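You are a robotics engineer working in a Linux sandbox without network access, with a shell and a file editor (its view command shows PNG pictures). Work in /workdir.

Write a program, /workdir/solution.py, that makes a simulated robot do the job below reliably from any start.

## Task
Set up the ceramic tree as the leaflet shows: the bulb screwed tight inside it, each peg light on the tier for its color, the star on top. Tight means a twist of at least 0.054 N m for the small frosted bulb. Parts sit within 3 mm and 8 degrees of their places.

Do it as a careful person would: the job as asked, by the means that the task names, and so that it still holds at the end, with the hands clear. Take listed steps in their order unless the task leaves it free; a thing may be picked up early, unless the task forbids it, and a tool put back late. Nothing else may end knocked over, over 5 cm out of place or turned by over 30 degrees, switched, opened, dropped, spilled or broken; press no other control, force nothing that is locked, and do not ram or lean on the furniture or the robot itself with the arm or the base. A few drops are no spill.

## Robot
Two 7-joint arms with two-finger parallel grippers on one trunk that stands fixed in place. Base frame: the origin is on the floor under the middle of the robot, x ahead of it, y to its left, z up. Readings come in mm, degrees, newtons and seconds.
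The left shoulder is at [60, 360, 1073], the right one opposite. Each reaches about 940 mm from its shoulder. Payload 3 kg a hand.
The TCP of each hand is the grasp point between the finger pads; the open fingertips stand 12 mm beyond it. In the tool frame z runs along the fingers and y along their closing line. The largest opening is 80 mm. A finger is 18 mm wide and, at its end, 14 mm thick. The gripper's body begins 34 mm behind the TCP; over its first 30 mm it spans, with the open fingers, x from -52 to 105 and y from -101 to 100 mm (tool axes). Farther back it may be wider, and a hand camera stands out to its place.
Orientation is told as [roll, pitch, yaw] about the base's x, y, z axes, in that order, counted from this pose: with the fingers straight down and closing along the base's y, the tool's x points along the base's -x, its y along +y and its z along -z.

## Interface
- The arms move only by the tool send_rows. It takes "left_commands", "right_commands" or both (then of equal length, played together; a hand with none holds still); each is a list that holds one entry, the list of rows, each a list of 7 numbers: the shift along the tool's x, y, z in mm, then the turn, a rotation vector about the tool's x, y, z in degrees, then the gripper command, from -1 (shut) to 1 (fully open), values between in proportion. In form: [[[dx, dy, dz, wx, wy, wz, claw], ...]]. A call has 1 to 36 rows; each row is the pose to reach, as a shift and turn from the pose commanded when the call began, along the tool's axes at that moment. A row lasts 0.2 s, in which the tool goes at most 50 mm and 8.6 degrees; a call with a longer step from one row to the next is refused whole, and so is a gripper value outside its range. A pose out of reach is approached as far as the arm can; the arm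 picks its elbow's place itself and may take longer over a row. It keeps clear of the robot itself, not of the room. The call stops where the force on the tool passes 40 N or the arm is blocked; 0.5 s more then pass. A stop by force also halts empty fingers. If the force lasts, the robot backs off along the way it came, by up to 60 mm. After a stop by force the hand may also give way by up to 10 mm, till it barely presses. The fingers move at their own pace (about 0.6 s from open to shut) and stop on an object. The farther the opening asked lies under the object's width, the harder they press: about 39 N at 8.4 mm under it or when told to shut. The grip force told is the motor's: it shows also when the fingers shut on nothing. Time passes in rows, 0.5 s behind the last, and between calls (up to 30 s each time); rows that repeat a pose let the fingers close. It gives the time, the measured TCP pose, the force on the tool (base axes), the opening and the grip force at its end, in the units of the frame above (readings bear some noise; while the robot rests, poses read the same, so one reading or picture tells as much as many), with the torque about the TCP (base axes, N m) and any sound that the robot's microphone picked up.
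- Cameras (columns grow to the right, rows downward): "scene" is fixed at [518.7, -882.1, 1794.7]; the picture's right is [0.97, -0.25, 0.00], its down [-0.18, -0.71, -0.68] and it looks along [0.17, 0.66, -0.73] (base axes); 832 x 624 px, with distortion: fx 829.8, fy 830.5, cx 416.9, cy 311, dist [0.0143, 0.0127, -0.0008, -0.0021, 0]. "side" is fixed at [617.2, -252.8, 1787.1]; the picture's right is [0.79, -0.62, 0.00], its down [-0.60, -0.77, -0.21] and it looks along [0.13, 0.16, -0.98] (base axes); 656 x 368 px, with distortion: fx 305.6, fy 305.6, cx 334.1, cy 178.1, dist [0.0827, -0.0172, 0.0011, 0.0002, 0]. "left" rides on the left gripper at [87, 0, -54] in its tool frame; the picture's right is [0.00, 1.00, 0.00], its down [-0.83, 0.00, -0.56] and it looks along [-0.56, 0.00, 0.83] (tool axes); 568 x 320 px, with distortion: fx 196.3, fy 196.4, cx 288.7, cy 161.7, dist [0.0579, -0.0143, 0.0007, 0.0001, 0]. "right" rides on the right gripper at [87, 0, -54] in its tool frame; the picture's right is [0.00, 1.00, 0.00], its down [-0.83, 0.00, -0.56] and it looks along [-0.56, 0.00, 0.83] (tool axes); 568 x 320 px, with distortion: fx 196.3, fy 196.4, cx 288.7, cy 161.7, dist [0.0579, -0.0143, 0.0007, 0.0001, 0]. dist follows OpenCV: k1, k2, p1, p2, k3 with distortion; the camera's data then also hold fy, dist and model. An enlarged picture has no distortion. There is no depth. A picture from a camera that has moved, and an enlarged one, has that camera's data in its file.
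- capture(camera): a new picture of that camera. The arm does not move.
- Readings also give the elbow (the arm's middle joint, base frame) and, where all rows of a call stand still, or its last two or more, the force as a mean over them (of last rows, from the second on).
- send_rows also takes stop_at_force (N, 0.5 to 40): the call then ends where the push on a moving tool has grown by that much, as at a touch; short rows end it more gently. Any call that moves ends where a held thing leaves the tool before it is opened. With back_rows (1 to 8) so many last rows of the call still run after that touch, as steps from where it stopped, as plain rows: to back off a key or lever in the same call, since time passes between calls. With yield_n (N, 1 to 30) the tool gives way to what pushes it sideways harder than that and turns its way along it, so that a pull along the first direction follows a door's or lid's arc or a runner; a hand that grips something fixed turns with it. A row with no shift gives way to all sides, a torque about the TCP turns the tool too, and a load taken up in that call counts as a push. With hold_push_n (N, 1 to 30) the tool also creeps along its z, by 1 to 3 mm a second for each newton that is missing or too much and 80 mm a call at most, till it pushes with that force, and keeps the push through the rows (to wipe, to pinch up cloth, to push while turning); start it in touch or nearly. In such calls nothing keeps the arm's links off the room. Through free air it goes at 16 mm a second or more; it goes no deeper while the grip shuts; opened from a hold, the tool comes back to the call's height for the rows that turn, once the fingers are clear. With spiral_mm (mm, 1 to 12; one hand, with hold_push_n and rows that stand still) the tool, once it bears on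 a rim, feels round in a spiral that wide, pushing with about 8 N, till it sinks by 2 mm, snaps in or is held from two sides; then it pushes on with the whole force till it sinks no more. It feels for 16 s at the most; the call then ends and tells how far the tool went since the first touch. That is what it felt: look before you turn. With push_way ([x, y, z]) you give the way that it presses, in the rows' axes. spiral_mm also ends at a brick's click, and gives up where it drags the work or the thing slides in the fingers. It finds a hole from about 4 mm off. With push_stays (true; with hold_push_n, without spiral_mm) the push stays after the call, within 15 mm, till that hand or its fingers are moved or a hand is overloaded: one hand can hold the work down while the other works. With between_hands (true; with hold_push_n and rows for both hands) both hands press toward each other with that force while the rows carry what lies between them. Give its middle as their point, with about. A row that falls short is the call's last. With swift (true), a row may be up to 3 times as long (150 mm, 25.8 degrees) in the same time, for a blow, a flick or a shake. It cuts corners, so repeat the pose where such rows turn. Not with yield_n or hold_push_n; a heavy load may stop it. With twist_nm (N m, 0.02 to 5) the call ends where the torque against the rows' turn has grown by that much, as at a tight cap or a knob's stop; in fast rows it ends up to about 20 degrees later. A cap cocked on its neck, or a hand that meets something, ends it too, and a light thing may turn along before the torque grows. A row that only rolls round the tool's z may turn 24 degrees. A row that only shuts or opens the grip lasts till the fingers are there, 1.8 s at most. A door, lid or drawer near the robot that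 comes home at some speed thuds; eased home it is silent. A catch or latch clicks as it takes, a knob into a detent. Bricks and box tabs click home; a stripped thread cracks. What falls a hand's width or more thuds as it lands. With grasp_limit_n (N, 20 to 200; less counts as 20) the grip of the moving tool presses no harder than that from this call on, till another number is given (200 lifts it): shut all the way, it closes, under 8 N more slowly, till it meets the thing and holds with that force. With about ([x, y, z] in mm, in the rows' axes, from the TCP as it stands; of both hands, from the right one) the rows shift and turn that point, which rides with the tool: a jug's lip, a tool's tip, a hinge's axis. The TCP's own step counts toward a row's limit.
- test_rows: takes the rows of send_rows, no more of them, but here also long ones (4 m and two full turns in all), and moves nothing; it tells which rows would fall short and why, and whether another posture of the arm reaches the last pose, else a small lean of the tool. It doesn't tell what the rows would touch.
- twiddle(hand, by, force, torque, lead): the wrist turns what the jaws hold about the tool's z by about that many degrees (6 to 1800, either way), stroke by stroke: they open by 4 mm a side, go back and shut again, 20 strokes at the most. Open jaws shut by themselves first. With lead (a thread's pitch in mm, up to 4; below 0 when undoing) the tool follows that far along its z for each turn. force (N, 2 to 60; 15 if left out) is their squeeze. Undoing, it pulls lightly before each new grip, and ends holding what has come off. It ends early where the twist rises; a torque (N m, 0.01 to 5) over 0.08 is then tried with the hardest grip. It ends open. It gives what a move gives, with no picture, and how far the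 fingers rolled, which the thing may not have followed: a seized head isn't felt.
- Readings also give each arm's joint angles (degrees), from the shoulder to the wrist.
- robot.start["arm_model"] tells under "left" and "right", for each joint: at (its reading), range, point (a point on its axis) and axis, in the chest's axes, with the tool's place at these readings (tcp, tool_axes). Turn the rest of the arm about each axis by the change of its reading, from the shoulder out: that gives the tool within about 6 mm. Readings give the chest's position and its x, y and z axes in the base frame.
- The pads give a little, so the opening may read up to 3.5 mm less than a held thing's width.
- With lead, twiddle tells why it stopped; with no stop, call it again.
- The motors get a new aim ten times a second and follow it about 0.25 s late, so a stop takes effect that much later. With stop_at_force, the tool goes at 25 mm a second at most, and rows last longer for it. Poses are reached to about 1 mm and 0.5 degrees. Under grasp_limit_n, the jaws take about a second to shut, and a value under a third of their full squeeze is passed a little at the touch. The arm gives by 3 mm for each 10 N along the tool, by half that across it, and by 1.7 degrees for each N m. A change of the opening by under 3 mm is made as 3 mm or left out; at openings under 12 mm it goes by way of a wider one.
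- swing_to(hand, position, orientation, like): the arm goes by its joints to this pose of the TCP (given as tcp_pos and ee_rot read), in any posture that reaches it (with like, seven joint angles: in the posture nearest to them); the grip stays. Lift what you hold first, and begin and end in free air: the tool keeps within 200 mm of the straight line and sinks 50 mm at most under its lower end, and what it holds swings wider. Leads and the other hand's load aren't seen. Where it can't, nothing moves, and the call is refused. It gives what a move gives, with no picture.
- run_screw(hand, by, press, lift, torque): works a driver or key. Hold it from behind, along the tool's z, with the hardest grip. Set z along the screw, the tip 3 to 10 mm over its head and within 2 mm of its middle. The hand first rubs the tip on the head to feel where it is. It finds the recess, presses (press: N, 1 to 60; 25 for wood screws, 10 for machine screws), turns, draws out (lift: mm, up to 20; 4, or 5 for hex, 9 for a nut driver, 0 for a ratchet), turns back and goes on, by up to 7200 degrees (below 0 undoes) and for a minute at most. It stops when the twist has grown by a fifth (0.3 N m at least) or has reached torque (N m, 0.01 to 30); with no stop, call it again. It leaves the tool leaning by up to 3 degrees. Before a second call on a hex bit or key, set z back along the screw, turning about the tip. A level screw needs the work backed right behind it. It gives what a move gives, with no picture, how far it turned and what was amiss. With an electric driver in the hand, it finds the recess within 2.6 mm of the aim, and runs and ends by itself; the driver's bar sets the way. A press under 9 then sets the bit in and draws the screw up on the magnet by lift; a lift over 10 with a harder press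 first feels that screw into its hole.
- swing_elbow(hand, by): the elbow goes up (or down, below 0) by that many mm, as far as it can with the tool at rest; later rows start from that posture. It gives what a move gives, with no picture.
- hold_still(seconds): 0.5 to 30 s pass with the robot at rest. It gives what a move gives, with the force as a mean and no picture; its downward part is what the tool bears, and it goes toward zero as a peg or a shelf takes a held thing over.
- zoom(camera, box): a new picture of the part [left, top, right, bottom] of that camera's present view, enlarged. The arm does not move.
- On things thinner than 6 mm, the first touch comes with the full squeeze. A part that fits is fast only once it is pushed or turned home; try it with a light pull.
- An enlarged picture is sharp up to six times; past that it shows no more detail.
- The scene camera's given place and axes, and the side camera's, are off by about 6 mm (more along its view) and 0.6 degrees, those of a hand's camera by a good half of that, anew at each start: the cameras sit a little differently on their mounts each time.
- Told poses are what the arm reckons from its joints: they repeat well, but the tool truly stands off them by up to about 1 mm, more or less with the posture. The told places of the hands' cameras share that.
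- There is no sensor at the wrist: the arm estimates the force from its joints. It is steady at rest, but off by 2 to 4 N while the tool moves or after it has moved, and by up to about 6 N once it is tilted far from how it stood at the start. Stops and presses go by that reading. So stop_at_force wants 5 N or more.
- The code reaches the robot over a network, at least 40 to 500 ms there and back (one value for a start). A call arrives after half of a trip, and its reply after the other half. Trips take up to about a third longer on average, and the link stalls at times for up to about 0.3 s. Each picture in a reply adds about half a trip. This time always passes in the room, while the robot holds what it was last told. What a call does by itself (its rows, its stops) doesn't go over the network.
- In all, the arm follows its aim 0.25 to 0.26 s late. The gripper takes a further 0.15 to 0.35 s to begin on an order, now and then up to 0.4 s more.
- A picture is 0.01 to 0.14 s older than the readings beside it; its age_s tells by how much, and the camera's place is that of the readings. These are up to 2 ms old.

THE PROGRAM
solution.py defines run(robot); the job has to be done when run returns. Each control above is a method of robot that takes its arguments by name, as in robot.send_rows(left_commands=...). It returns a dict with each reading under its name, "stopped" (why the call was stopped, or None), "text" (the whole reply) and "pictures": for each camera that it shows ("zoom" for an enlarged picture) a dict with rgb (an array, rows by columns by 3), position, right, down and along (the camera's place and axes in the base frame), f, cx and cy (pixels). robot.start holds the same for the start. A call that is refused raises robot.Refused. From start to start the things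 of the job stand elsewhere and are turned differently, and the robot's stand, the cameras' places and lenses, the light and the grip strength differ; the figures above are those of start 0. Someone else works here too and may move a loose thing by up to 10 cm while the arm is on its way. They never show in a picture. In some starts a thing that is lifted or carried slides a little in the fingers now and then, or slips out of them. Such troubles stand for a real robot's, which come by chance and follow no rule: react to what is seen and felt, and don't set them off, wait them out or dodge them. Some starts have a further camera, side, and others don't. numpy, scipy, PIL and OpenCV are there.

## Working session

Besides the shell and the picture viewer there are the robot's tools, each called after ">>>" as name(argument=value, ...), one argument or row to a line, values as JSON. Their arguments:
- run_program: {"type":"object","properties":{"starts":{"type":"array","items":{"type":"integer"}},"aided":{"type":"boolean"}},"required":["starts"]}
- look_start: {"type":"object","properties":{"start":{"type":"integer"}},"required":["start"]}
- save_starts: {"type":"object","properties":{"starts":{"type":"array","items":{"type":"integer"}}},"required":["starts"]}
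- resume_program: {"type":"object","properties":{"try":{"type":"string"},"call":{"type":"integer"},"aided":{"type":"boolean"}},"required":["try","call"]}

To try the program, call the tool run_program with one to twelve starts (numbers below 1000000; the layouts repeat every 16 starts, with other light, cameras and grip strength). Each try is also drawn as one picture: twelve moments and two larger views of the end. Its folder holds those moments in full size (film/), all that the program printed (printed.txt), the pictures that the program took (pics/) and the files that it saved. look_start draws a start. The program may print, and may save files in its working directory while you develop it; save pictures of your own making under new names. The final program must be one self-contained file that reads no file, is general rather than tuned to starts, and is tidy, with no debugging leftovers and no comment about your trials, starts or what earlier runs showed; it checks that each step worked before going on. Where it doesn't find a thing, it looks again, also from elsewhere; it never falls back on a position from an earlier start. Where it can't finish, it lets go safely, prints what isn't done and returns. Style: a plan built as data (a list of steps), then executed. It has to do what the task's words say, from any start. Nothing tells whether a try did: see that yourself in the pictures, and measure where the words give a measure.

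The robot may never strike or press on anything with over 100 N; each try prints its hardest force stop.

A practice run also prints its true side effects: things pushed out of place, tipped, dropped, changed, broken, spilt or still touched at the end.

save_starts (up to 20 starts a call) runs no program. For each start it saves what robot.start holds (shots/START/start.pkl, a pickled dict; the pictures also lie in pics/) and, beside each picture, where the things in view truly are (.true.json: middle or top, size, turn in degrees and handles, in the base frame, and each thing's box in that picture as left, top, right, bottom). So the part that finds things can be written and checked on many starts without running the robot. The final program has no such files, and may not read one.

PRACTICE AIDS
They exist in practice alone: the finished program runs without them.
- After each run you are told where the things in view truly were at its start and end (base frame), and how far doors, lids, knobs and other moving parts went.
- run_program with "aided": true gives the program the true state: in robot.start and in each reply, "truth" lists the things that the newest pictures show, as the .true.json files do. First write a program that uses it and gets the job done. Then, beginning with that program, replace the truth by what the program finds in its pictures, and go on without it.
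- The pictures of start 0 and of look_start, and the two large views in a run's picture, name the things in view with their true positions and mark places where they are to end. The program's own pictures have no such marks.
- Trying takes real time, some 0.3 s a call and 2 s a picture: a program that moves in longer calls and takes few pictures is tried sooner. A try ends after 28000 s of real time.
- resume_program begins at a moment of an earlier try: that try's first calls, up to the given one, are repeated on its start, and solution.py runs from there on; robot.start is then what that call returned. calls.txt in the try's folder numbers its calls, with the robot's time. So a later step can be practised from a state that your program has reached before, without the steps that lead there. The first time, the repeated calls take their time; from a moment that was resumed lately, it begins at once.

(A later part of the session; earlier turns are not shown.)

```bash
cd /workdir && cat src/c_search.py src/d_arms.py
```

```text
# ------------------------------------------------------------------------------------------------ searching

LOOKS_LIKE = {"yellow": ("yellow", "star", "bulb"), "brass": ("yellow", "star"), "white": ("stand", "tree"),
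              "red": ("red",), "blue": ("blue",)}


class Evidence:
    """What some pictures tell about new parts, given the parts that are known already."""

    def __init__(self, views, known):
        self.views = views
        self.stencils = [(part.kind, view, view.stencil(part.hulls(), 2)) for part in known for view in views]
        self.stencils += [("fingers", view, view.stencil(view.fingers(), 3)) for view in views]

    def covered(self, view, kinds=None):
        layers = [mask for kind, owner, mask in self.stencils if owner is view and (kinds is None or kind in kinds)]
        return np.max(layers, axis=0) if layers else np.zeros(view.size, np.uint8)

    def support(self, colour, balls):
        """How fully the balls lie in patches of the colour (0 to 1), and in how many pictures that could be told."""
        total, count = np.zeros(balls.shape[:-1]), np.zeros(balls.shape[:-1])
        for view in self.views:
            pixels = view.project(balls[..., :3])
            fill = view.sample(view.thickness(colour), pixels) / view.scale(balls[..., :3]) / balls[..., 3]
            telling = view.sample(self.covered(view, LOOKS_LIKE[colour]), pixels) == 0
            telling &= (view.sample(self.covered(view), pixels) == 0) | (fill > 0.3)
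            total += np.where(telling, np.minimum(fill, 1), 0)
            count += telling
        return total, count

    def score(self, shape, poses):
        """How well the shape at each of the poses is borne out (0 to 1)."""
        scores = []
        for colour, cores in shape.cores:
            centres = carry(poses, cores[:, :3])
            balls = np.concatenate([centres, np.broadcast_to(cores[:, 3:], centres.shape[:-1] + (1,))], axis=-1)
            total, count = (values.mean(-1) for values in self.support(colour, balls))
            scores.append(total / (np.maximum(count, min(2, len(self.views))) + 0.15))
        return np.min(scores, axis=0)

    def seeds(self, shape, heights):
        """Places where the thickest spot of such a shape may be."""
        colour, cores = shape.cores[0]
        radius, places = cores[:, 3].max(), []
        for view in self.views:
            thickness = view.thickness(colour)
            crest = (thickness > 0.93 * ndimage.maximum_filter(thickness, 5)) & (thickness > 1.5)
            rows, columns = np.nonzero(crest & (self.covered(view, LOOKS_LIKE[colour]) == 0))
            _, chosen = np.unique(rows // 3 * 10000 + columns // 3, return_index=True)
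            rows, columns = rows[chosen], columns[chosen]
            rays = view.rays(np.c_[columns, rows])
            points = view.eye + rays[:, None] * ((heights - view.eye[2]) / rays[:, 2:])[..., None]
            size = thickness[rows, columns][:, None] / view.scale(points) / radius
            places.append(points[(size > 0.55) & (size < 2.4) & (rays[:, 2:] < 0)])
        places = np.vstack(places)
        total, count = self.support(colour, balls_at(places, radius))
        merit = total / (np.maximum(count, min(2, len(self.views))) + 0.5)
        order = np.argsort(-merit)
        order = order[merit[order] > 0.4]
        _, chosen = np.unique(np.round(places[order] / 3), axis=0, return_index=True)
        return places[order[np.sort(chosen)]]


def attitudes(kind):
    """The ways a part may stand or lie, each with a small handicap if it is an unusual one."""
    spins = range(0, 180, 15) if kind == "star" else [0]
    options = [(frame(yaw=spin), 0.0) for spin in spins]
    for tilt, handicap in ((30, 0.1), (60, 0.1), (90, 0.03), (105, 0.05)):
        options += [(frame(pitch=tilt, yaw=way) @ frame(yaw=90), handicap) for way in range(0, 360, 15)]
    poses, handicaps = zip(*options)
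    return np.array(poses), np.array(handicaps)


def search(kind, count, views, known, table, floors):
    """Up to `count` small parts of this kind in the pictures that rest between two heights over the table."""
    shape, found = SHAPES[kind], []
    turns, handicaps = attitudes(kind)
    turns = turns @ frame(-shape.middle * UP)
    drops = lowest_point(turns, shape.balls) - table
    heights = np.arange(floors[0] - drops.max(), floors[1] - drops.min(), 1.5)
    while len(found) < count:
        evidence = Evidence(views, known + found)
        seeds = evidence.seeds(shape, heights)[:16000 // len(turns)]
        rests = seeds[:, 2:] + drops
        seed, turn = np.nonzero((rests > floors[0]) & (rests < floors[1]))
        if not len(seed):
            break
        poses = shifted(turns[turn], seeds[seed])
        scores = evidence.score(shape, poses) - handicaps[turn]
        if scores.max() < 0.5:
            break
        order = np.argsort(-scores)
        _, firsts = np.unique(tilt_of(poses[order]).round(), return_index=True)
        options = []
        for k in order[np.sort(firsts)]:
            if scores[k] > scores.max() - 0.2 and all(merit < scores[k] + 0.9 for merit, _ in options):
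                part = Part(kind, poses[k])
                part.pose, agreed = fit_resting(views, part, known + found, table, 4, 3.5)
                options.append((scores[k] + agreed, part))
        merit, part = max(options, key=lambda option: option[0])
        if merit < 1:
            break
        found.append(part)
    return found


def search_near(views, part, others, table):
    """A stand-in for the part where close views show it, if it has moved a little; None if they don't show it."""
    if part.kind in BIG_PARTS:
        edges, offsets = edges_of(part, views, others), lattice((18, 2), (18, 2), (0, 1))
        results = [best_shift(views, edges, part.pose @ frame(yaw=turn), offsets, 1.5) for turn in np.arange(-15, 15, 2.5)]
        return Part(part.kind, max(results, key=lambda result: result[0])[1])
    floor = part.lowest() - table
    known = [other for other in others if other is not part]
    return next(iter(search(part.kind, 1, views, known, table, (-3, floor + 30))), None)


def hole_darkness(views, tree):
    """How dark the places of the tree's holes are against the glaze round them."""
    total = 0.0
    for view, tier in itertools.product(views, TIERS[:3]):
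        mouths = carry(tree, tier.mouths())
        mouths = mouths[np.sum(unit(mouths - place_of(tree) - tier.hole_height * UP) * unit(view.eye - mouths), 1) > -0.1]
        light = view.rgb[..., 1]
        inside = view.sample(light, view.project(mouths[:, None] + ring(1, -1, 4))).mean(1)
        around = view.sample(light, view.project(mouths[:, None] + ring(5.3, 0, 10)))
        total += np.nansum(np.clip(1 - inside / (np.sort(around, axis=1)[:, 2] + 0.01), 0, 0.5))
    return total


def search_tree(views, foot_heights, known):
    """The tree, found by its green body and then by its rims; None if the pictures don't show it."""
    eyes = np.mean([view.eye for view in views], axis=0)
    spots = lattice((500, 10), (700, 10), (0, 1)) + [eyes[0] + 200, eyes[1], np.mean(foot_heights)]
    body = np.vstack([ring(45, 45, 6), ring(30, 90, 5), ring(15, 135, 4), [[0, 0, 175]]])
    seen = np.array([view.sample(cv2.blur(view.mask("green").astype(np.float32), (15, 15)),
                                 view.project(spots[:, None] + body)) for view in views])
    green = np.nansum(seen, axis=(0, 2)) / (np.isfinite(seen).sum((0, 2)) + len(body))
    if green.max() < 0.2:
        return None
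    spot = spots[green > 0.9 * green.max()].mean(0)
    views = [views[k] for k in np.argsort(-np.nansum(seen[:, np.argmax(green)], axis=1))[:3]]
    offsets = np.vstack([lattice((24, 3), (24, 3), (0, 1)) + (height - spot[2]) * UP for height in foot_heights])

    def edges(view, pose):
        for colour, points, normals in rim_edges(view, Part("tree", pose), np.zeros(view.size, np.uint8)):
            yield colour, points[::3], normals[::3]

    _, pose = max((best_shift(views, edges, frame(spot, yaw=yaw), offsets, 2.5) for yaw in range(0, 180, 5)),
                  key=lambda result: result[0])
    tree = Part("tree", pose)
    pose, agreed = fit_resting(views, tree, known, foot_heights[0], 4, 3.5)
    pose = max((pose, pose @ frame(yaw=180)), key=lambda option: hole_darkness(views, option))
    return Part("tree", pose) if agreed > 0.45 else None


def search_stand(views, foot_heights):
    """The stand, found by its ring of red dots; None if the pictures don't show it."""
    cell, size, border = 2.5, np.array([400, 560]), 24
    corner = np.r_[np.mean([view.eye for view in views], axis=0)[:2] + [200, 0] - cell * size / 2, 0]
    specks = [cv2.morphologyEx(view.contrast("red"), cv2.MORPH_TOPHAT, np.ones((9, 9), np.uint8)) for view in views]
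    specks = [cv2.GaussianBlur(cv2.dilate(np.clip(image / 0.2 - 0.4, 0, 1), None), (0, 0), 1) for image in specks]
    square = np.float32([[0, 0], [1, 0], [1, 1], [0, 1]]) * 60 + size / 2
    options = []
    for height in foot_heights:
        points = corner + np.c_[square * cell, np.full(4, height + STAND_DOTS[0, 2])]
        plan = sum(cv2.warpPerspective(image, cv2.getPerspectiveTransform(
            np.float32(view.project(points)), np.float32(square)), tuple(size)) for view, image in zip(views, specks))
        plan = np.sqrt(plan.T.clip(max=3))
        for yaw in np.arange(0, 30, 2.5):
            starts = np.round(carry(frame(yaw=yaw), STAND_DOTS)[:, :2] / cell).astype(int) + border
            score = sum(plan[x:x + size[0] - 2 * border, y:y + size[1] - 2 * border] for x, y in starts)
            best = np.add(np.unravel_index(np.argmax(score), score.shape), border)
            options.append((score.max() / len(STAND_DOTS), frame(corner + [*best * cell, height], yaw=yaw)))
    score, pose = max(options, key=lambda option: option[0])
    stand = Part("stand", pose)
    stand.pose, _ = fit_resting(views, stand, (), pose[2, 3], 3, 2.5)
    return stand if score > 1 else None


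class Board:
    """A flat wooden board with a raised block on it."""

    def __init__(self, pose, half, block_shift, block_half):
        self.pose, self.half = pose, half
        self.filling = np.vstack([slab(half, BOARD_LOW), slab(block_half, BOARD_HIGH) + [block_shift, 0, 0, 0]])

    def balls(self):
        return balls_at(carry(self.pose, self.filling[:, :3]), self.filling[:, 3])


def slab(half, top):
    """Balls that fill a slab."""
    def grid(inset, step):
        spans = [np.linspace(inset - side, side - inset, int(2 * side / step) + 2) for side in half]
        return np.array([(x, y, top - inset) for x in spans[0] for y in spans[1]])

    edge = grid(2, 3.0)
    return np.vstack([balls_at(edge[np.any(np.abs(edge[:, :2]) > half - 2.1, axis=1)], 2.6), balls_at(grid(8, 8.0), 8.5)])


class Ground:
    """The table top and the wooden boards on it, from what the pictures show between the parts."""
    CELL = 2.0

    def __init__(self, views, parts, height):
        self.height = height
        middles = np.array([part.middle for part in parts])
        self.far_end = middles[:, 0].max() + 85
        self.corner = middles[:, :2].min(0) - 220
        counts = ((middles[:, :2].max(0) + 220 - self.corner) / self.CELL).astype(int)
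        self.top = self.outline(self.share(views, parts, "table", counts, 0) > 0.6)
        self.boards = [self.board(pose, half, parts) for pose, half in self.rectangles(views, parts)]

    def share(self, views, parts, colour, counts, rise):
        """For each cell, the share of the pictures with a free view of it that show it in this colour."""
        cells = self.corner + self.CELL * np.stack(np.mgrid[:counts[0], :counts[1]], axis=-1)
        points, evidence = np.dstack([cells, np.full(counts, self.height + rise)]), Evidence(views, parts)
        votes = np.array([view.sample(np.where(evidence.covered(view), np.nan, view.mask(colour)), view.project(points))
                          for view in views])
        return np.nansum(votes, axis=0) / np.maximum(np.isfinite(votes).sum(0), 1)

    def outline(self, bare):
        """For each cell, how far it lies inside the table's edge."""
        labels, _ = ndimage.label(ndimage.binary_opening(bare, iterations=4))
        largest = labels == np.argmax(np.bincount(labels[labels > 0]))
        top = cv2.fillConvexPoly(np.zeros(bare.shape, np.uint8), cv2.convexHull(cv2.findNonZero(np.uint8(largest))), 1)
        return ndimage.distance_transform_edt(np.pad(top, 1))[1:-1, 1:-1] * self.CELL

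    def rectangles(self, views, parts):
        """Yields the pose and the half size of each large patch of wood on the table."""
        wood = self.share(views, parts, "wood", self.top.shape, BOARD_LOW) > 0.7
        labels, count = ndimage.label(ndimage.binary_opening(wood, iterations=2) & (self.top > 3))
        for label in range(1, count + 1):
            cells = self.corner + self.CELL * np.argwhere(labels == label)
            if len(cells) * self.CELL ** 2 > 12000:
                middle, size, turn = cv2.minAreaRect(cells.astype(np.float32))
                yield frame([*middle, 0], yaw=turn + 90 * (size[0] < size[1])), np.sort(size)[::-1] / 2 + 1

    @staticmethod
    def board(pose, half, parts):
        """The tree's board, with the star's block at one end, or else the pegs' board."""
        stars = [carry(inv(pose), part.middle) for part in parts if part.kind == "star"]
        if stars and np.all(np.abs(stars[0][:2]) < half):
            return Board(pose, half, np.sign(stars[0][0]) * (half[0] - 31), np.array([21, 83]))
        return Board(pose, half, 0, half - 13)

    def follow_boards(self, views, parts):
        """Notes where the boards are now, as far as the pictures show them whole."""
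        for (pose, half), board in itertools.product(self.rectangles(views, parts), self.boards):
            if np.abs(half - board.half).max() < 5 and norm(place_of(pose) - place_of(board.pose)) < 130:
                turn = wrapped(yaw_of(pose) - yaw_of(board.pose), 180)
                board.pose = frame(place_of(pose), yaw=yaw_of(board.pose) + turn)

    def balls(self):
        return np.vstack([np.zeros((1, 4))] + [board.balls() for board in self.boards]) + [0, 0, self.height, 0]

    def inside(self, points):
        """How far the points lie inside the table's edge."""
        cells = (np.atleast_2d(points)[:, :2] - self.corner) / self.CELL
        return ndimage.map_coordinates(self.top, cells.T, order=1)


# ------------------------------------------------------------------------------------------------ arms

UPPER_ARM, FOREARM, WRIST_OFFSET, HAND_LENGTH = 326.6, 392.7, 88.0, 207.0
WIDE_BOX = [133, 34, 445, 210]      # the part of a hand's picture that shows the table but not the fingers
FINGER_BOX = [194, 196, 384, 303]   # the part that shows the fingers


class Trouble(Exception):
    """Something did not go as planned."""


def camera_of(picture):
    camera = frame(picture["position"])
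    camera[:3, :3] = Rotation.from_matrix(np.transpose([picture[way] for way in ("right", "down", "along")])).as_matrix()
    return camera


class Hand:
    """One arm with its gripper and camera."""

    def __init__(self, robot, name):
        self.robot, self.name, self.side = robot, name, 1 if name == "left" else -1
        self.shoulder = np.add(robot.start["chest position"], robot.start["arm_model"][name]["point"][1])
        self.home = tool_frame(self.shoulder + [430, 90 * self.side, 30])
        self.note(robot.start)
        self.lens = robot.start["pictures"][name]
        self.told_mount = self.mount = inv(self.tool) @ camera_of(self.lens)
        self.gain = self.home_joints = None
        self.opening = min(self.width, 80.0)
        self.grip = Grip(np.eye(4), 0, air=50)
        self.load = self.grasp = self.source = None
        self.way_out, self.mishaps = [], []

    def note(self, reply):
        self.reply = reply
        self.tool = tool_frame(self.reading("tcp_pos"), self.reading("ee_rot"))
        self.width = float(self.reading("width"))

    def reading(self, name):
        return np.array(self.reply[f"{self.name}_{name}"], float)

    def call(self, control, **arguments):
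        try:
            reply = getattr(self.robot, control)(**arguments)
        except self.robot.Refused as refusal:
            raise Trouble(f"{control} was refused: {refusal}") from refusal
        if "clock" in reply:
            self.note(reply)
        return reply

    def joints(self, tools):
        """Roughly where the wrist and the elbow are for these tool poses."""
        along = axis_of(tools)
        flange = place_of(tools) - HAND_LENGTH * along - self.shoulder
        wrist = flange - WRIST_OFFSET * unit(flange - along * np.sum(flange * along, -1, keepdims=True))
        span, line = norm(wrist, axis=-1, keepdims=True), unit(wrist)
        run = (UPPER_ARM ** 2 - FOREARM ** 2 + span ** 2) / (2 * span)
        elbow = line * run + unit(UP - line * line[..., 2:]) * np.sqrt(np.maximum(UPPER_ARM ** 2 - run ** 2, 0))
        return self.shoulder + wrist, self.shoulder + elbow

    def middle_yaw(self, tools):
        """The yaw at which the last joint is in the middle of its range."""
        return bearing(place_of(tools) - self.shoulder) - 45 * self.side

    def roll(self, tools):
        return wrapped(bearing(-tools[..., :3, 0]) - self.middle_yaw(tools))

    def strain(self, tools):
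        """How awkward these poses are for the arm: near 0 at ease, infinite out of reach."""
        wrist, elbow = self.joints(tools)
        span, roll = norm(wrist - self.shoulder, axis=-1), np.abs(self.roll(tools))
        forward = np.sum(axis_of(tools) * unit((wrist - self.shoulder) * [1, 1, 0]), axis=-1)
        bend = elevation(wrist - elbow) + np.degrees(np.arctan2(-axis_of(tools)[..., 2], forward)) - 12
        cost = np.interp(span, [680, 704, 716], [0, 0.6, 2]) + (roll / 150) ** 4 + np.maximum(5 - bend, 0) / 50
        return np.where((span < 716) & (roll < 152) & (bend > -24), cost, np.inf)

    @contextmanager
    def minding(self, tool):
        """Remembers this tool pose if there is trouble."""
        try:
            yield
        except Trouble:
            self.mishaps.append(tool)
            raise

    def wariness(self, tools):
        """A cost for poses like those at which something went wrong before."""
        gaps = [apart(tools, mishap) for mishap in self.mishaps]
        return sum(1.2 * np.exp(-(shift / 25) ** 2 - (turn / 20) ** 2) for shift, turn in gaps)

    def path(self, stops, step, turn):
        """Poses on eased straight legs from the first stop through the others, at most `step` and `turn` apart."""
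        stops = np.array(stops)
        values = np.c_[place_of(stops), orientation_of(stops)[:, :2], self.middle_yaw(stops) + self.roll(stops)]
        legs = []
        for start, end in zip(values, values[1:]):
            count = int(1.5 * max(norm(end[:3] - start[:3]) / step, norm(end[3:] - start[3:]) / turn)) + 1
            share = np.arange(1, count + 1)[:, None] / count
            legs.append(start + (end - start) * share ** 2 * (3 - 2 * share))
        values = np.vstack(legs)
        poses = shifted(np.tile(np.eye(4), (len(values), 1, 1)), values[:, :3])
        poses[:, :3, :3] = Rotation.from_euler("xyz", values[:, 3:], degrees=True).as_matrix()
        return poses @ FINGERS_DOWN

    def rows(self, poses):
        relative = inv(self.tool) @ np.array(poses)
        turns = Rotation.from_matrix(relative[:, :3, :3]).as_rotvec(degrees=True)
        for before, turn in zip(turns, turns[1:]):
            if norm(turn - before) > 180:
                turn -= 360 * unit(turn)
        return np.c_[place_of(relative), turns, np.full(len(turns), self.opening / 40 - 1)]

    def send(self, rows, control="send_rows", **options):
        return self.call(control, **{f"{self.name}_commands": [np.asarray(rows, float).tolist()]}, **options)

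    def can_follow(self, stops):
        poses = self.path([self.tool, *stops], 60, 25)
        rows = self.rows(poses)[np.unique(np.linspace(0, len(poses) - 1, 36).round().astype(int))]
        with suppress(Trouble):
            return f"{self.name} hand would fall short" not in self.send(rows, "test_rows")
        return True

    def miss(self, tool):
        return norm(place_of(self.tool) - place_of(tool))

    def at_home(self):
        return max(apart(self.tool, self.home)) < 13

    def move(self, *stops, speed=40.0, exact=False):
        """Goes through the stops at up to `speed` mm a row; if `exact`, it makes up for what it missed the last by."""
        poses = [*self.path([self.tool, *stops], speed, 8.0), stops[-1], stops[-1]]
        while poses:
            rows = self.rows(poses[:36])
            rows = rows[np.cumsum(norm(rows[:, 3:6], axis=1) > 170) == 0]
            stopped = self.send(rows)["stopped"]
            if self.load and self.width < 3:
                raise Trouble(f"the {self.load.kind} part slipped out of the fingers")
            if stopped or self.miss(poses[len(rows) - 1]) > 12 or norm(self.reading("contact_force")) > 22:
                raise Trouble(f"the {self.name} arm was held up")
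            poses = poses[len(rows):]
        if exact and self.miss(stops[-1]) > 0.6:
            self.send(self.rows([stops[-1]] * 2))

    def set_fingers(self, opening, **options):
        self.opening = opening
        self.send(self.rows([self.tool] * 4), **options)

    def ease_posture(self):
        """At home: brings the joints back to how they first stood there."""
        joints = self.reading("joint angles")
        if self.home_joints is None:
            self.home_joints = joints
        elif np.abs(joints - self.home_joints).max() > 15:
            self.call("swing_to", hand=self.name, position=place_of(self.home).tolist(), orientation=[0, 0, 0],
                      like=self.home_joints.tolist())

    def zoom(self, box):
        picture = self.call("zoom", camera=self.name, box=[int(round(side)) for side in box])["pictures"]["zoom"]
        self.tool = camera_of(picture) @ inv(self.told_mount)
        if self.gain is None:
            self.gain = 1 / table_colour(picture["rgb"].astype(np.float32))
        load = Part(self.load.kind, self.tool @ self.grasp).hulls() if self.load else []
        return View(picture, self.tool @ self.mount, self.tool, self.gain, self.width, load)

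    def look(self, points, margin):
        """An enlarged picture that shows these points and `margin` mm round them."""
        local = carry(inv(self.tool @ self.mount), points)
        scale = self.lens["f"] / np.maximum(local[:, 2:], 30)
        pixels = local[:, :2] * scale + [self.lens["cx"], self.lens["cy"]]
        low, high = (pixels - margin * scale).min(0), (pixels + margin * scale).max(0)
        size = np.array(self.lens["rgb"].shape[1::-1])
        half = size * np.clip(np.max((high - low) / size), 1 / 6, 1) / 2
        middle = np.clip((low + high) / 2, half, size - half)
        return self.zoom([*(middle - half), *(middle + half)])

    def calibrate(self):
        """Finds how the camera truly sits on the gripper, and tells whether that worked."""
        if self.gain is None:
            self.zoom(WIDE_BOX)
        mount, agreed = true_mount(self.zoom(FINGER_BOX))
        if agreed > 0.6:
            self.mount = mount
        return agreed > 0.6
```

```bash
cd /workdir && cat src/e_plan.py src/f_scene.py
```

```text
# ------------------------------------------------------------------------------------------------ grips

@dataclass(eq=False)
class Grip:
    """A way to hold a part: `tool` is the tool's pose in the part's frame."""
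    tool: np.ndarray
    width: float
    handicap: float = 0.0
    direct: bool = True     # whether the part can go to its seat in this grip
    skew: float = 0.0       # by how much the closing fingers turn a lying part
    air: float = 12.0

    @property
    def opening(self):
        return self.width + self.air + 0.4 * abs(self.skew)

    @property
    def approach(self):
        return swivelled(self.tool, self.skew)


def hold(lean, height, ahead=0.0, spin=0.0, flipped=False):
    """The fingers lean toward the part's axis, which passes `ahead` of the TCP; the camera is low unless flipped."""
    return frame(yaw=spin) @ tool_frame((-ahead, 0, height), (0, -lean, 0)) @ frame(yaw=180 * flipped)


def swivelled(tool, turn, slope=0.0):
    """A hold on a lying part, turned about the vertical."""
    pivot = tool[2, 3] * UP
    return frame(pivot, roll=turn, pitch=slope) @ shifted(tool, -pivot)


def hold_lying(lean, height, radius, flipped=False):
    """A hold in which the fingertips stay just over what the part lies on."""
    tip = 9.5 * np.sin(np.radians(lean)) + 6.5 * abs(np.cos(np.radians(lean))) + 2.5
    return hold(lean, height, tip + 1 - 0.87 * radius, flipped=flipped)


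def standing_grips(width, height):
    grips = [Grip(hold(lean, height, 5), width, handicap) for lean, handicap in ((26, 0), (31, 0.2), (20, 0.3))]
    return grips + [Grip(hold(lean, height, min(lean, 5), flipped=True), width, 0.6 + lean / 100, False)
                    for lean in (0, 25, 35, 41, 46)]


def lying_grips(radius, length, necks):
    """Grips across a lying round part at its (height, width) necks, of which the first is the best, and end to end."""
    grips = [Grip(hold_lying(lean, necks[0][0], radius), necks[0][1], 0.8 + abs(lean - 53) / 60) for lean in (45, 53, 60)]
    for lean, flipped in itertools.product(range(50, 131, 20), (False, True)):
        handicap = 1 + abs(lean - 90) / 100
        grips += [Grip(hold_lying(lean, height, radius, flipped), width, handicap + 0.7 * rank + abs(skew) / 15, False, skew, 10)
                  for rank, (height, width) in enumerate(necks) for skew in range(-60, 61, 15)]
        grips += [Grip(swivelled(hold_lying(lean, length / 2, radius, flipped), 90, slope), length, handicap + 0.9, False)
                  for slope in (0, -4, 4)]
    return grips


@dataclass
class Handling:
    standing: list  # grips
    lying: list
    force: float
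    lift: float     # how far it is raised before it is carried
    heights: tuple  # how far above its seat it is aimed, is checked for having gone in, and is let go
    speed: float
    round: bool = True

    def grips(self, upright, direct):
        grips = self.standing if upright else self.standing + self.lying
        return sorted((grip for grip in grips if grip.direct or not direct), key=lambda grip: grip.handicap)


PEG_HANDLING = Handling(standing_grips(11.6, 26), lying_grips(5.9, 39, [(21, 11.6)]), 20, 46, (15, 7, 2), 30)
HANDLING = {
    **{colour: PEG_HANDLING for colour in PEG_COLOURS},
    "bulb": Handling(standing_grips(22, 33), lying_grips(11, 53, [(31, 22), (7, 11.4)]),
                     20, 46, (10, 2, 0.5), 30),
    "star": Handling([Grip(hold(lean, 39, 0, spin, flipped), 8, lean / 80 + 0.2 * flipped, air=16)
                      for lean in (0, 15, 25) for spin in (0, 180) for flipped in (False, True)],
                     [Grip(hold(45, 44, 10.5, spin), 41, 1.0) for spin in (90, -90)], 20, 40, (15, 7, 1.5), 25, False),
    "stand": Handling([Grip(hold(lean, height, flipped=flipped), 22, lean / 100 + 0.1 * flipped)
                       for lean, height in ((0, 48), (15, 49.5), (22, 50), (30, 50.2), (38, 50.2))
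                       for flipped in (False, True)], [], 200, 12, (12, 0, 0), 18),
    "tree": Handling([Grip(hold(0, 197, spin=spin), 18, air=18) for spin in range(0, 360, 30)], [],
                     200, 12, (63, 4, 0), 16, False),
}
SCREW_GRIP = Grip(hold(0, 35), 22, air=14)


def equal_poses(part):
    """The poses that look like the part's; in the first, a round part's x axis points down."""
    if not HANDLING[part.kind].round:
        return part.pose[None]
    return part.pose @ frame(yaw=bearing(-part.pose[2])) @ SPINS


# ------------------------------------------------------------------------------------------------ free space

ROOMY = 12.0    # a gap that needs no care


def gripper_boxes(grip):
    """(corner, corner, rounding) of boxes that hold the gripper, with some air, while its fingers move."""
    inner, outer = grip.width / 2, grip.opening / 2
    boxes = [((-9, inner, -6), (9, outer + 15, 12), 2.5), ((-11, inner + 9, -34), (11, outer + 27, -6), 2.0)]
    boxes += [(np.multiply(low, (1, -1, 1)), np.multiply(high, (1, -1, 1)), edge) for low, high, edge in boxes]
    return boxes + [((-23, -104, -62), (23, 104, -31), 8.0), ((-33, -105, -118), (33, 105, -56), 10.0),
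                    ((-56, -16, -94), (-25, 16, -48), 3.0)]


WRIST_BALLS = np.array([(95, 0, -69, 27), (45, 0, -90, 14), (65, 0, -82, 14), (0, 0, -150, 60), (0, 0, -210, 70)], float)


class Space:
    """The room that is left between some parts, the ground and the far end of the work place."""

    def __init__(self, ground, parts):
        self.ground = ground
        self.balls = np.vstack([ground.balls(), *(part.balls() for part in parts)])
        self.index = cKDTree(self.balls[:, :3])

    def room(self, points):
        """The level distance from the points to the nearest thing."""
        return np.min(cdist(points[:, :2], self.balls[:, :2]) - self.balls[:, 3], axis=1)

    def gaps(self, tools, centres, radii, half=np.zeros(3)):
        """For each tool pose, the narrowest gap round its rounded boxes, which lie along the tool's axes."""
        count, flat = centres.shape[1], centres.reshape(-1, 3)
        pairs = cKDTree(flat).sparse_distance_matrix(self.index, norm(half) + radii.max() + 9 + ROOMY,
                                                     output_type="ndarray")
        owner, balls = pairs["i"] // count, self.balls[pairs["j"]]
        local = np.einsum("nk,nkj->nj", balls[:, :3] - flat[pairs["i"]], tools[owner, :3, :3])
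        extent = (np.abs(tools[:, :3, :3]) @ half)[:, None] + radii[:, None]
        height = centres[..., 2] - extent[..., 2] - self.ground.height
        behind = self.ground.far_end + 0.45 * height - centres[..., 0] - extent[..., 0]
        gaps = np.minimum(height, behind).min(1).clip(max=ROOMY)
        np.minimum.at(gaps, owner, norm(np.maximum(np.abs(local) - half, 0), axis=1) - radii[pairs["i"] % count] - balls[:, 3])
        return gaps

    def ball_gaps(self, tools, balls):
        return self.gaps(tools, carry(tools, balls[:, :3]), balls[:, 3])

    def arm_gaps(self, hand, grip, tools):
        wrist, elbow = hand.joints(tools)
        forearm = wrist[:, None] + unit(elbow - wrist)[:, None] * np.array([0, 70, 140, 210])[:, None]
        gaps = [self.gaps(tools, forearm, np.full(4, 75.0)), self.ball_gaps(tools, WRIST_BALLS)]
        for low, high, edge in gripper_boxes(grip):
            gaps.append(self.gaps(tools, carry(tools, [np.add(low, high) / 2]), np.array([edge]),
                                  np.abs(np.subtract(high, low)) / 2 - edge))
        return np.min(gaps, axis=0)

    def cost(self, hand, grip, tools, stops, load=None):
        """What it costs to pass the stops (back, rise, out) at each of these tool poses; `load` is held at the last."""
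        paths = np.stack([backed(tools, *stop) for stop in stops], axis=1)
        cost = hand.strain(paths).max(1) + hand.wariness(tools)
        cost[(np.abs(tools[:, 2, 1]) > 0.14) | (tools[:, 2, 2] > -0.45)] = np.inf
        live = np.isfinite(cost)
        if live.any():
            gaps = self.arm_gaps(hand, grip, paths[live].reshape(-1, 4, 4)).reshape(-1, len(stops)).min(1)
            if load is not None:
                gaps = np.minimum(gaps, self.ball_gaps(paths[live, -1], load) + 2)
            cost[live] += np.where(gaps > 0.3, (1 - gaps / ROOMY) ** 2 + 2 * np.exp(-gaps.clip(0) / 1.2), np.inf)
        return cost

    def route(self, hand, grip, start, end, load=None):
        """The stops of a short and low way between two tool poses that keeps clear of things; None if there is none."""
        low = min(start[2, 3], end[2, 3])
        for rise, pull in sorted(itertools.product((0, 20, 45, 80, 130, 190, 260, 330), (0, 60, 130, 200)),
                                 key=lambda option: option[0] + 1.5 * option[1]):
            vias = [shifted(tool, max(low + rise - tool[2, 3], 0) * UP
                            + pull * unit((hand.shoulder - place_of(tool)) * [1, 1, 0])) for tool in (start, end)]
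            tools = np.vstack([start[None], hand.path([start, *vias, end], 12, 6)])
            wrong = ~np.isfinite(hand.strain(tools))
            if wrong[np.argmin(wrong):-1].any():
                continue
            gaps = self.arm_gaps(hand, grip, tools)
            if load is not None:
                gaps = np.minimum(gaps, self.ball_gaps(tools, load))
            need = [min(gaps[k], 4) - 1 + 0.15 * norm(place_of(tools) - place_of(tools[k]), axis=1) for k in (0, -1)]
            if np.all(gaps >= np.min(need, axis=0).clip(max=9)):
                return [via for via, tool in zip(vias, (start, end)) if norm(via - tool) > 1] + [end]
        return None


# ------------------------------------------------------------------------------------------------ planning

COUNTS = {"star": 1, "bulb": 1, **{tier.colour: tier.holes for tier in TIERS[:3]}}
LOOKS = (80.0, 25.0)        # how far back from its grip a part is looked at
LEAD_IN = [(0, 0, 32), (5, 26, 32), (10, 52, 32)]     # the way back from over a seat to where it is first looked at
RETREAT = 55.0
VANTAGE_LEANS = [(0, False), (20, False), (35, False), (25, True), (45, True)]
TIGHT = 3.5                 # the cost from which on a move leaves little room


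@dataclass(eq=False)
class Move:
    """A planned transfer; `spin` turns the part's frame as the grip needs it, and `goal` is for that frame."""
    hand: Hand
    part: Part
    grip: Grip
    spin: np.ndarray
    goal: np.ndarray
    base: Part
    cost: float

    @property
    def take(self):
        return self.part.pose @ self.spin @ self.grip.approach

    @property
    def give(self):
        return self.goal @ self.grip.tool

    @property
    def hover(self):
        return hover_over(self.part, self.base)


def hover_over(part, base):
    if part.base is not None:
        return 5.0
    return HANDLING[part.kind].heights[0] if base else 12.0


class Scene:
    """What is known about the things on the table, and which moves that allows."""

    def __init__(self, hands):
        self.hands, self.parts, self.ground = hands, [], None

    def one(self, kind):
        for part in self.parts:
            if part.kind == kind:
                return part
        raise Trouble(f"no {kind} is in sight")

    def loose(self, *kinds):
        return [part for part in self.parts if part.kind in kinds and part.base is None]

    def riders(self, part):
        return [rider for other in self.parts if other.base is part for rider in (other, *self.riders(other))]

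    def set_pose(self, part, pose):
        for rider in self.riders(part):
            rider.pose = pose @ inv(part.pose) @ rider.pose
        part.pose = pose

    def level(self, height):
        """Sets the table's height, and lets the parts that lie about there rest on it or on a board."""
        self.ground.height = height
        for part in self.parts:
            for rise in (0,) if part.upright else (0, BOARD_LOW, BOARD_HIGH):
                if part.base is None and abs(height + rise - part.lowest()) < 4.4:
                    self.set_pose(part, shifted(part.pose, (height + rise - part.lowest()) * UP))

    @contextmanager
    def supposing(self, poses=(), without=()):
        """For a while, some parts are elsewhere and others are gone."""
        before = [(part, part.pose) for part in self.parts]
        for part, pose in poses:
            self.set_pose(part, pose)
        self.parts = [part for part in self.parts if part not in without]
        try:
            yield
        finally:
            self.parts = [part for part, _ in before]
            for part, pose in before:
                part.pose = pose

    def space(self, carried=None):
        """The space among the parts; for a carried part, without it, what it bears and what it turns in."""
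        gone = [carried, *self.riders(carried)] if carried else []
        if carried and carried.kind == "tree" and carried.base:
            gone += [carried.base, *self.riders(carried.base)]
        return Space(self.ground, [part for part in self.parts if part not in gone])

    def seats(self, kind):
        """The part that takes one of this kind, and the poses in it that are still free."""
        if kind == "bulb":
            return self.one("stand"), self.one("stand").pose @ frame(BULB_LOOSE * UP) @ SPINS
        if kind == "tree":
            return self.one("stand"), self.one("stand").pose @ frame(TREE_SEAT * UP) @ SPINS[::2]
        tree, tier = self.one("tree"), next(tier for tier in TIERS if tier.colour == kind)
        taken = [place_of(inv(tree.pose) @ part.pose) for part in self.riders(tree)]
        feet = [foot for foot in tier.mouths() - STEM * UP if all(norm(foot - other) > 15 for other in taken)]
        if kind == "star":
            return tree, tree.pose @ frame(feet[0]) @ SPINS[::12]
        return tree, tree.pose @ np.array([frame(foot, yaw=bearing(-foot) + aside)
                                           for foot in feet for aside in range(-45, 46, 15)])

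    def note_if_seated(self, part):
        """Takes a part that was found in a free seat as set into it."""
        base, seats = self.seats(part.kind)
        for seat in seats:
            if part.upright and norm(place_of(seat) - place_of(part.pose)) < 5:
                part.base, part.pose = base, shifted(part.pose, place_of(seat) - place_of(part.pose))
                return

    @staticmethod
    def pick_costs(space, hand, grip, kind, poses):
        lift = HANDLING[kind].lift
        stops = [(back, 0) for back in (80, 55, 30, 15, 0)] + [(0, lift / 2), (0, lift)]
        return space.cost(hand, grip, poses @ grip.approach, stops, load_balls(kind, inv(grip.tool)))

    @staticmethod
    def place_costs(space, hand, grip, kind, goals, hover):
        stops = [(RETREAT, 0), (RETREAT / 2, 0), (0, 0), (0, hover / 2), (0, hover)]
        if kind not in BIG_PARTS:
            stops += [np.add(stop, (0, hover, 0)) for stop in LEAD_IN]
        return space.cost(hand, grip, goals @ grip.tool, stops, load_balls(kind, inv(grip.tool)))

    def holds(self, part, direct=True):
        """Yields, the better grips first, each (hand, grip, poses, costs) with which the part can be picked up."""
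        space, poses = self.space(part), equal_poses(part)
        for grip in HANDLING[part.kind].grips(part.upright, direct):
            for hand in self.hands:
                costs = self.pick_costs(space, hand, grip, part.kind, poses)
                if np.isfinite(costs).any():
                    yield hand, grip, poses[np.isfinite(costs)], costs[np.isfinite(costs)]

    def ready(self, part):
        """Whether the part can be picked up so that it can go straight to its seat."""
        return any(costs.min() < 2 for _, _, _, costs in self.holds(part))

    def moves(self, part, goals, base=None):
        """The ways to bring a part to one of the goals, the best first."""
        space, found = self.space(part), []
        for hand, grip, poses, picks in self.holds(part, direct=base is not None):
            if found and grip.handicap > min(move.cost for move in found):
                break
            places = self.place_costs(space, hand, grip, part.kind, goals, hover_over(part, base))
            turns = hand.roll(poses @ grip.approach)[:, None] - hand.roll(goals @ grip.tool)
            costs = grip.handicap + picks[:, None] + places + np.abs(turns) / 500
            for pick, place in zip(*np.unravel_index(np.argsort(costs, axis=None)[:3], costs.shape)):
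                if np.isfinite(costs[pick, place]):
                    found.append(Move(hand, part, grip, inv(part.pose) @ poses[pick], goals[place], base, costs[pick, place]))
        return sorted(found, key=lambda move: move.cost)

    def vantages(self, part):
        """Up to two (hand, tool pose) from which a small part is in plain sight, from different sides."""
        space, options = self.space(part), []
        for hand, (lean, flipped) in itertools.product(self.hands, VANTAGE_LEANS):
            tools = backed(frame(part.middle) @ SPINS[::2] @ hold(lean, 0, flipped=flipped), LOOKS[0])
            sight = balls_at(np.linspace(place_of(hand.mount), LOOKS[0] * UP, 14, endpoint=False), 2)
            ways = unit(part.middle - place_of(tools @ hand.mount))
            costs = space.cost(hand, hand.grip, tools, [(0, 0)], sight) + np.abs(elevation(ways) + 40) / 50
            options += [option for option in zip(costs, ways, itertools.repeat(hand), tools) if np.isfinite(option[0])]
        if not options:
            return []
        _, way, hand, tool = min(options, key=lambda option: option[0])
        second = min(options, key=lambda option: option[0] + 3 * abs(option[1] @ way - 0.4) + 0.6 * (option[2] is not hand))
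        return [(hand, tool), second[2:]]

    def seat_moves(self, part, limit=np.inf):
        base, seats = self.seats(part.kind)
        return [move for move in self.moves(part, seats, base) if move.cost < limit]

    def way(self, move):
        """All stops of a move from where its hand is now; None if things are in the way."""
        hand, grip, part = move.hand, move.grip, move.part
        take, give = move.take, move.give
        lifted, aimed = backed(take, rise=lift_of(move)), first_aim(give, part.kind, move.hover)
        there = self.space().route(hand, grip, hand.tool, backed(take, LOOKS[0]))
        over = there and self.space(part).route(hand, grip, lifted, aimed, load_balls(part.kind, inv(grip.tool)))
        return over and [*there, take, lifted, *over, give, backed(give, RETREAT)]

    def best_turn(self, parts, limit):
        """A pose of the tree on its stand that lets one of these parts be set in, with many more seats in reach."""
        tree, kind = self.one("tree"), parts[0].kind
        usable = {}
        for part in parts:
            for hand, grip, _, costs in self.holds(part):
                usable.setdefault((hand, part.upright), grip)

        def merit(pose):
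            with self.supposing([(tree, pose)]):
                space, (_, seats) = self.space(), self.seats(kind)
                costs = np.min([self.place_costs(space, hand, grip, kind, seats, HANDLING[kind].heights[0])
                                for (hand, _), grip in usable.items()], axis=0)
                _, holes = np.unique(place_of(seats).round(), axis=0, return_inverse=True)
            return sum(max(0.0, 1 - costs[holes == hole].min() / 5) for hole in set(holes))

        poses = frame(place_of(tree.pose), yaw=yaw_of(tree.base.pose)) @ SPINS[::2]
        turns = np.abs(wrapped(yaw_of(poses) - yaw_of(tree.pose)))
        merits = np.array([merit(pose) if usable and turn > 15 else 0 for pose, turn in zip(poses, turns)])
        for k in [k for k in np.argsort(turns / 2000 - merits) if merits[k] > 0][:4]:
            with self.supposing([(tree, poses[k])]):
                if any(self.way(move) for part in parts for move in self.seat_moves(part, limit)[:3]):
                    return poses[k]
        return None

    def finished(self, site):
        """Supposes the stand at the site with the tree on it, unless the tree is on its stand already."""
        stand, tree = self.one("stand"), self.one("tree")
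        return self.supposing([] if tree.base else [(stand, frame(site)), (tree, frame(site + TREE_SEAT * UP))])

    def screw_moves(self):
        """The ways to take the bulb from above with room to turn it, the best first."""
        bulb, found = self.one("bulb"), []
        space, poses = self.space(bulb), frame(place_of(bulb.pose)) @ SPINS
        for hand in self.hands:
            costs = space.cost(hand, SCREW_GRIP, poses @ SCREW_GRIP.tool, [(80, 0), (40, 0), (0, 0), (-8, 0)])
            costs = np.max([np.roll(costs, step) for step in range(-1, 11)], axis=0)
            found += [Move(hand, bulb, SCREW_GRIP, inv(bulb.pose) @ pose, pose, None, cost)
                      for pose, cost in zip(poses, costs) if np.isfinite(cost)]
        return sorted(found, key=lambda move: move.cost)

    def suits(self, site):
        """Whether the whole job can be done with the stand at this site, once the small parts are out of the way."""
        stand, tree, bulb, star = (self.one(kind) for kind in ("stand", "tree", "bulb", "star"))
        with self.supposing(without=self.loose(*PEG_COLOURS)):
            with self.supposing([(stand, frame(site)), (bulb, frame(site + BULB_LOOSE * UP))]):
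                if not (self.screw_moves() and self.moves(tree, self.seats("tree")[1], stand)):
                    return False
                with self.finished(site):
                    if not self.ready(star):
                        return False
            with self.supposing(without=[bulb]):
                return norm(site - place_of(stand.pose)) < 10 or bool(self.moves(stand, frame(site) @ SPINS))

    def spots(self, step):
        """Places all over the table, with their level distances from the shoulders."""
        spots = lattice((220, step), (480, step), (0, 1)) + [self.hands[0].shoulder[0] + 620, 0, self.ground.height]
        return spots, cdist(spots[:, :2], [hand.shoulder[:2] for hand in self.hands])

    def choose_site(self):
        """A place for the stand that both arms can work at, with as few small parts to clear away as can be."""
        stand, small = self.one("stand"), self.loose("bulb", *PEG_COLOURS)
        spots, reach = self.spots(10)
        spots[np.argmin(norm(spots - place_of(stand.pose), axis=1))] = place_of(stand.pose)
        good = (reach.min(1) < 765) & (reach.max(1) < 860) & (self.ground.inside(spots) > 80)
        spots, reach = spots[good], reach[good]
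        with self.supposing(without=[stand, *self.riders(stand), *small]):
            room = self.space().room(spots)
        offsets = np.array([part.middle for part in small]).reshape(-1, 1, 3)[..., :2] - spots[:, :2]
        gaps = norm(offsets, axis=2)
        cost = np.sum((gaps < 108) + 0.6 * ((gaps < 200) & (offsets[..., 0] > 20)), axis=0)
        cost += np.maximum(reach - 720, 0).sum(1) / 100 + np.maximum(90 - room, 0) / 20
        cost += norm(spots - place_of(stand.pose), axis=1) > 1
        for k in [k for k in np.argsort(cost) if room[k] > 71][:60]:
            if self.suits(spots[k]):
                return spots[k]
        raise Trouble("there is no room for the stand")

    def resting_places(self, hand):
        """Tool poses at which the held part rests where it came from or, if it is small, on the table near there."""
        tool, pose = hand.source
        before, now = Part(hand.load.kind, pose), Part(hand.load.kind, tool @ hand.grasp)
        tool = shifted(tool, np.r_[(place_of(pose) - place_of(now.pose))[:2], before.lowest() - now.lowest()])
        if now.kind in BIG_PARTS:
            return [tool]
        spots, _ = self.spots(20)
        space, foot = self.space(hand.load), np.r_[before.middle[:2], before.lowest()]
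        spots = spots[(space.room(spots) > 40) & (self.ground.inside(spots) > 55)]
        tools = shifted(np.tile(tool, (len(spots), 1, 1)), spots - foot)
        costs = space.cost(hand, hand.grip, tools, [(0, 0), (0, 40), (35, 0)]) + norm(spots - foot, axis=1) / 200
        return [tool, *(tools[k] for k in np.argsort(costs)[:3] if np.isfinite(costs[k]))]

    def parking_moves(self, part, site, avoid=()):
        """The ways to set a small part down, as it stands or lies, where it will be ready for the tree."""
        spots, reach = self.spots(20)
        good = (reach.min(1) < 790) & (self.ground.inside(spots) > (35 if part.upright else 60)) & (norm(spots - site, axis=1) > 125)
        spots, reach = spots[good], reach[good]
        room = self.space(part).room(spots)
        cost = norm(spots - part.middle, axis=1) / 200 + np.maximum(60 - room, 0) / 15 + np.maximum(reach.min(1) - 720, 0) / 50
        for place in (part.middle, *avoid):
            cost += np.maximum(110 - norm(spots - place, axis=1), 0) / 20
        rest = np.eye(4) if part.upright else frame(pitch=90) @ frame(-part.shape.middle * UP)
        rest = shifted(rest, -lowest_point(rest, part.shape.balls) * UP)
        for k in [k for k in np.argsort(cost) if room[k] > 32][:25]:
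            goals = frame(spots[k]) @ SPINS @ rest
            with self.finished(site):
                space = self.space(part)
                later = np.min([self.pick_costs(space, hand, grip, part.kind, goals) for hand in self.hands
                                for grip in HANDLING[part.kind].grips(part.upright, True)], axis=0)
            moves = self.moves(part, goals[later < 1.6]) if later.min() < 1.6 else []
            if moves:
                return moves
        return []


def load_balls(kind, grasp):
    """The balls of a held part in the tool's frame."""
    return Part(kind, grasp).balls()


def lift_of(move):
    return move.hover if move.part.base else HANDLING[move.part.kind].lift


def first_aim(give, kind, hover):
    """Where the carrying ends: over the goal for the big parts, with a view of it for the small ones."""
    over = backed(give, rise=hover)
    return over if kind in BIG_PARTS else backed(over, *LEAD_IN[-1])
```

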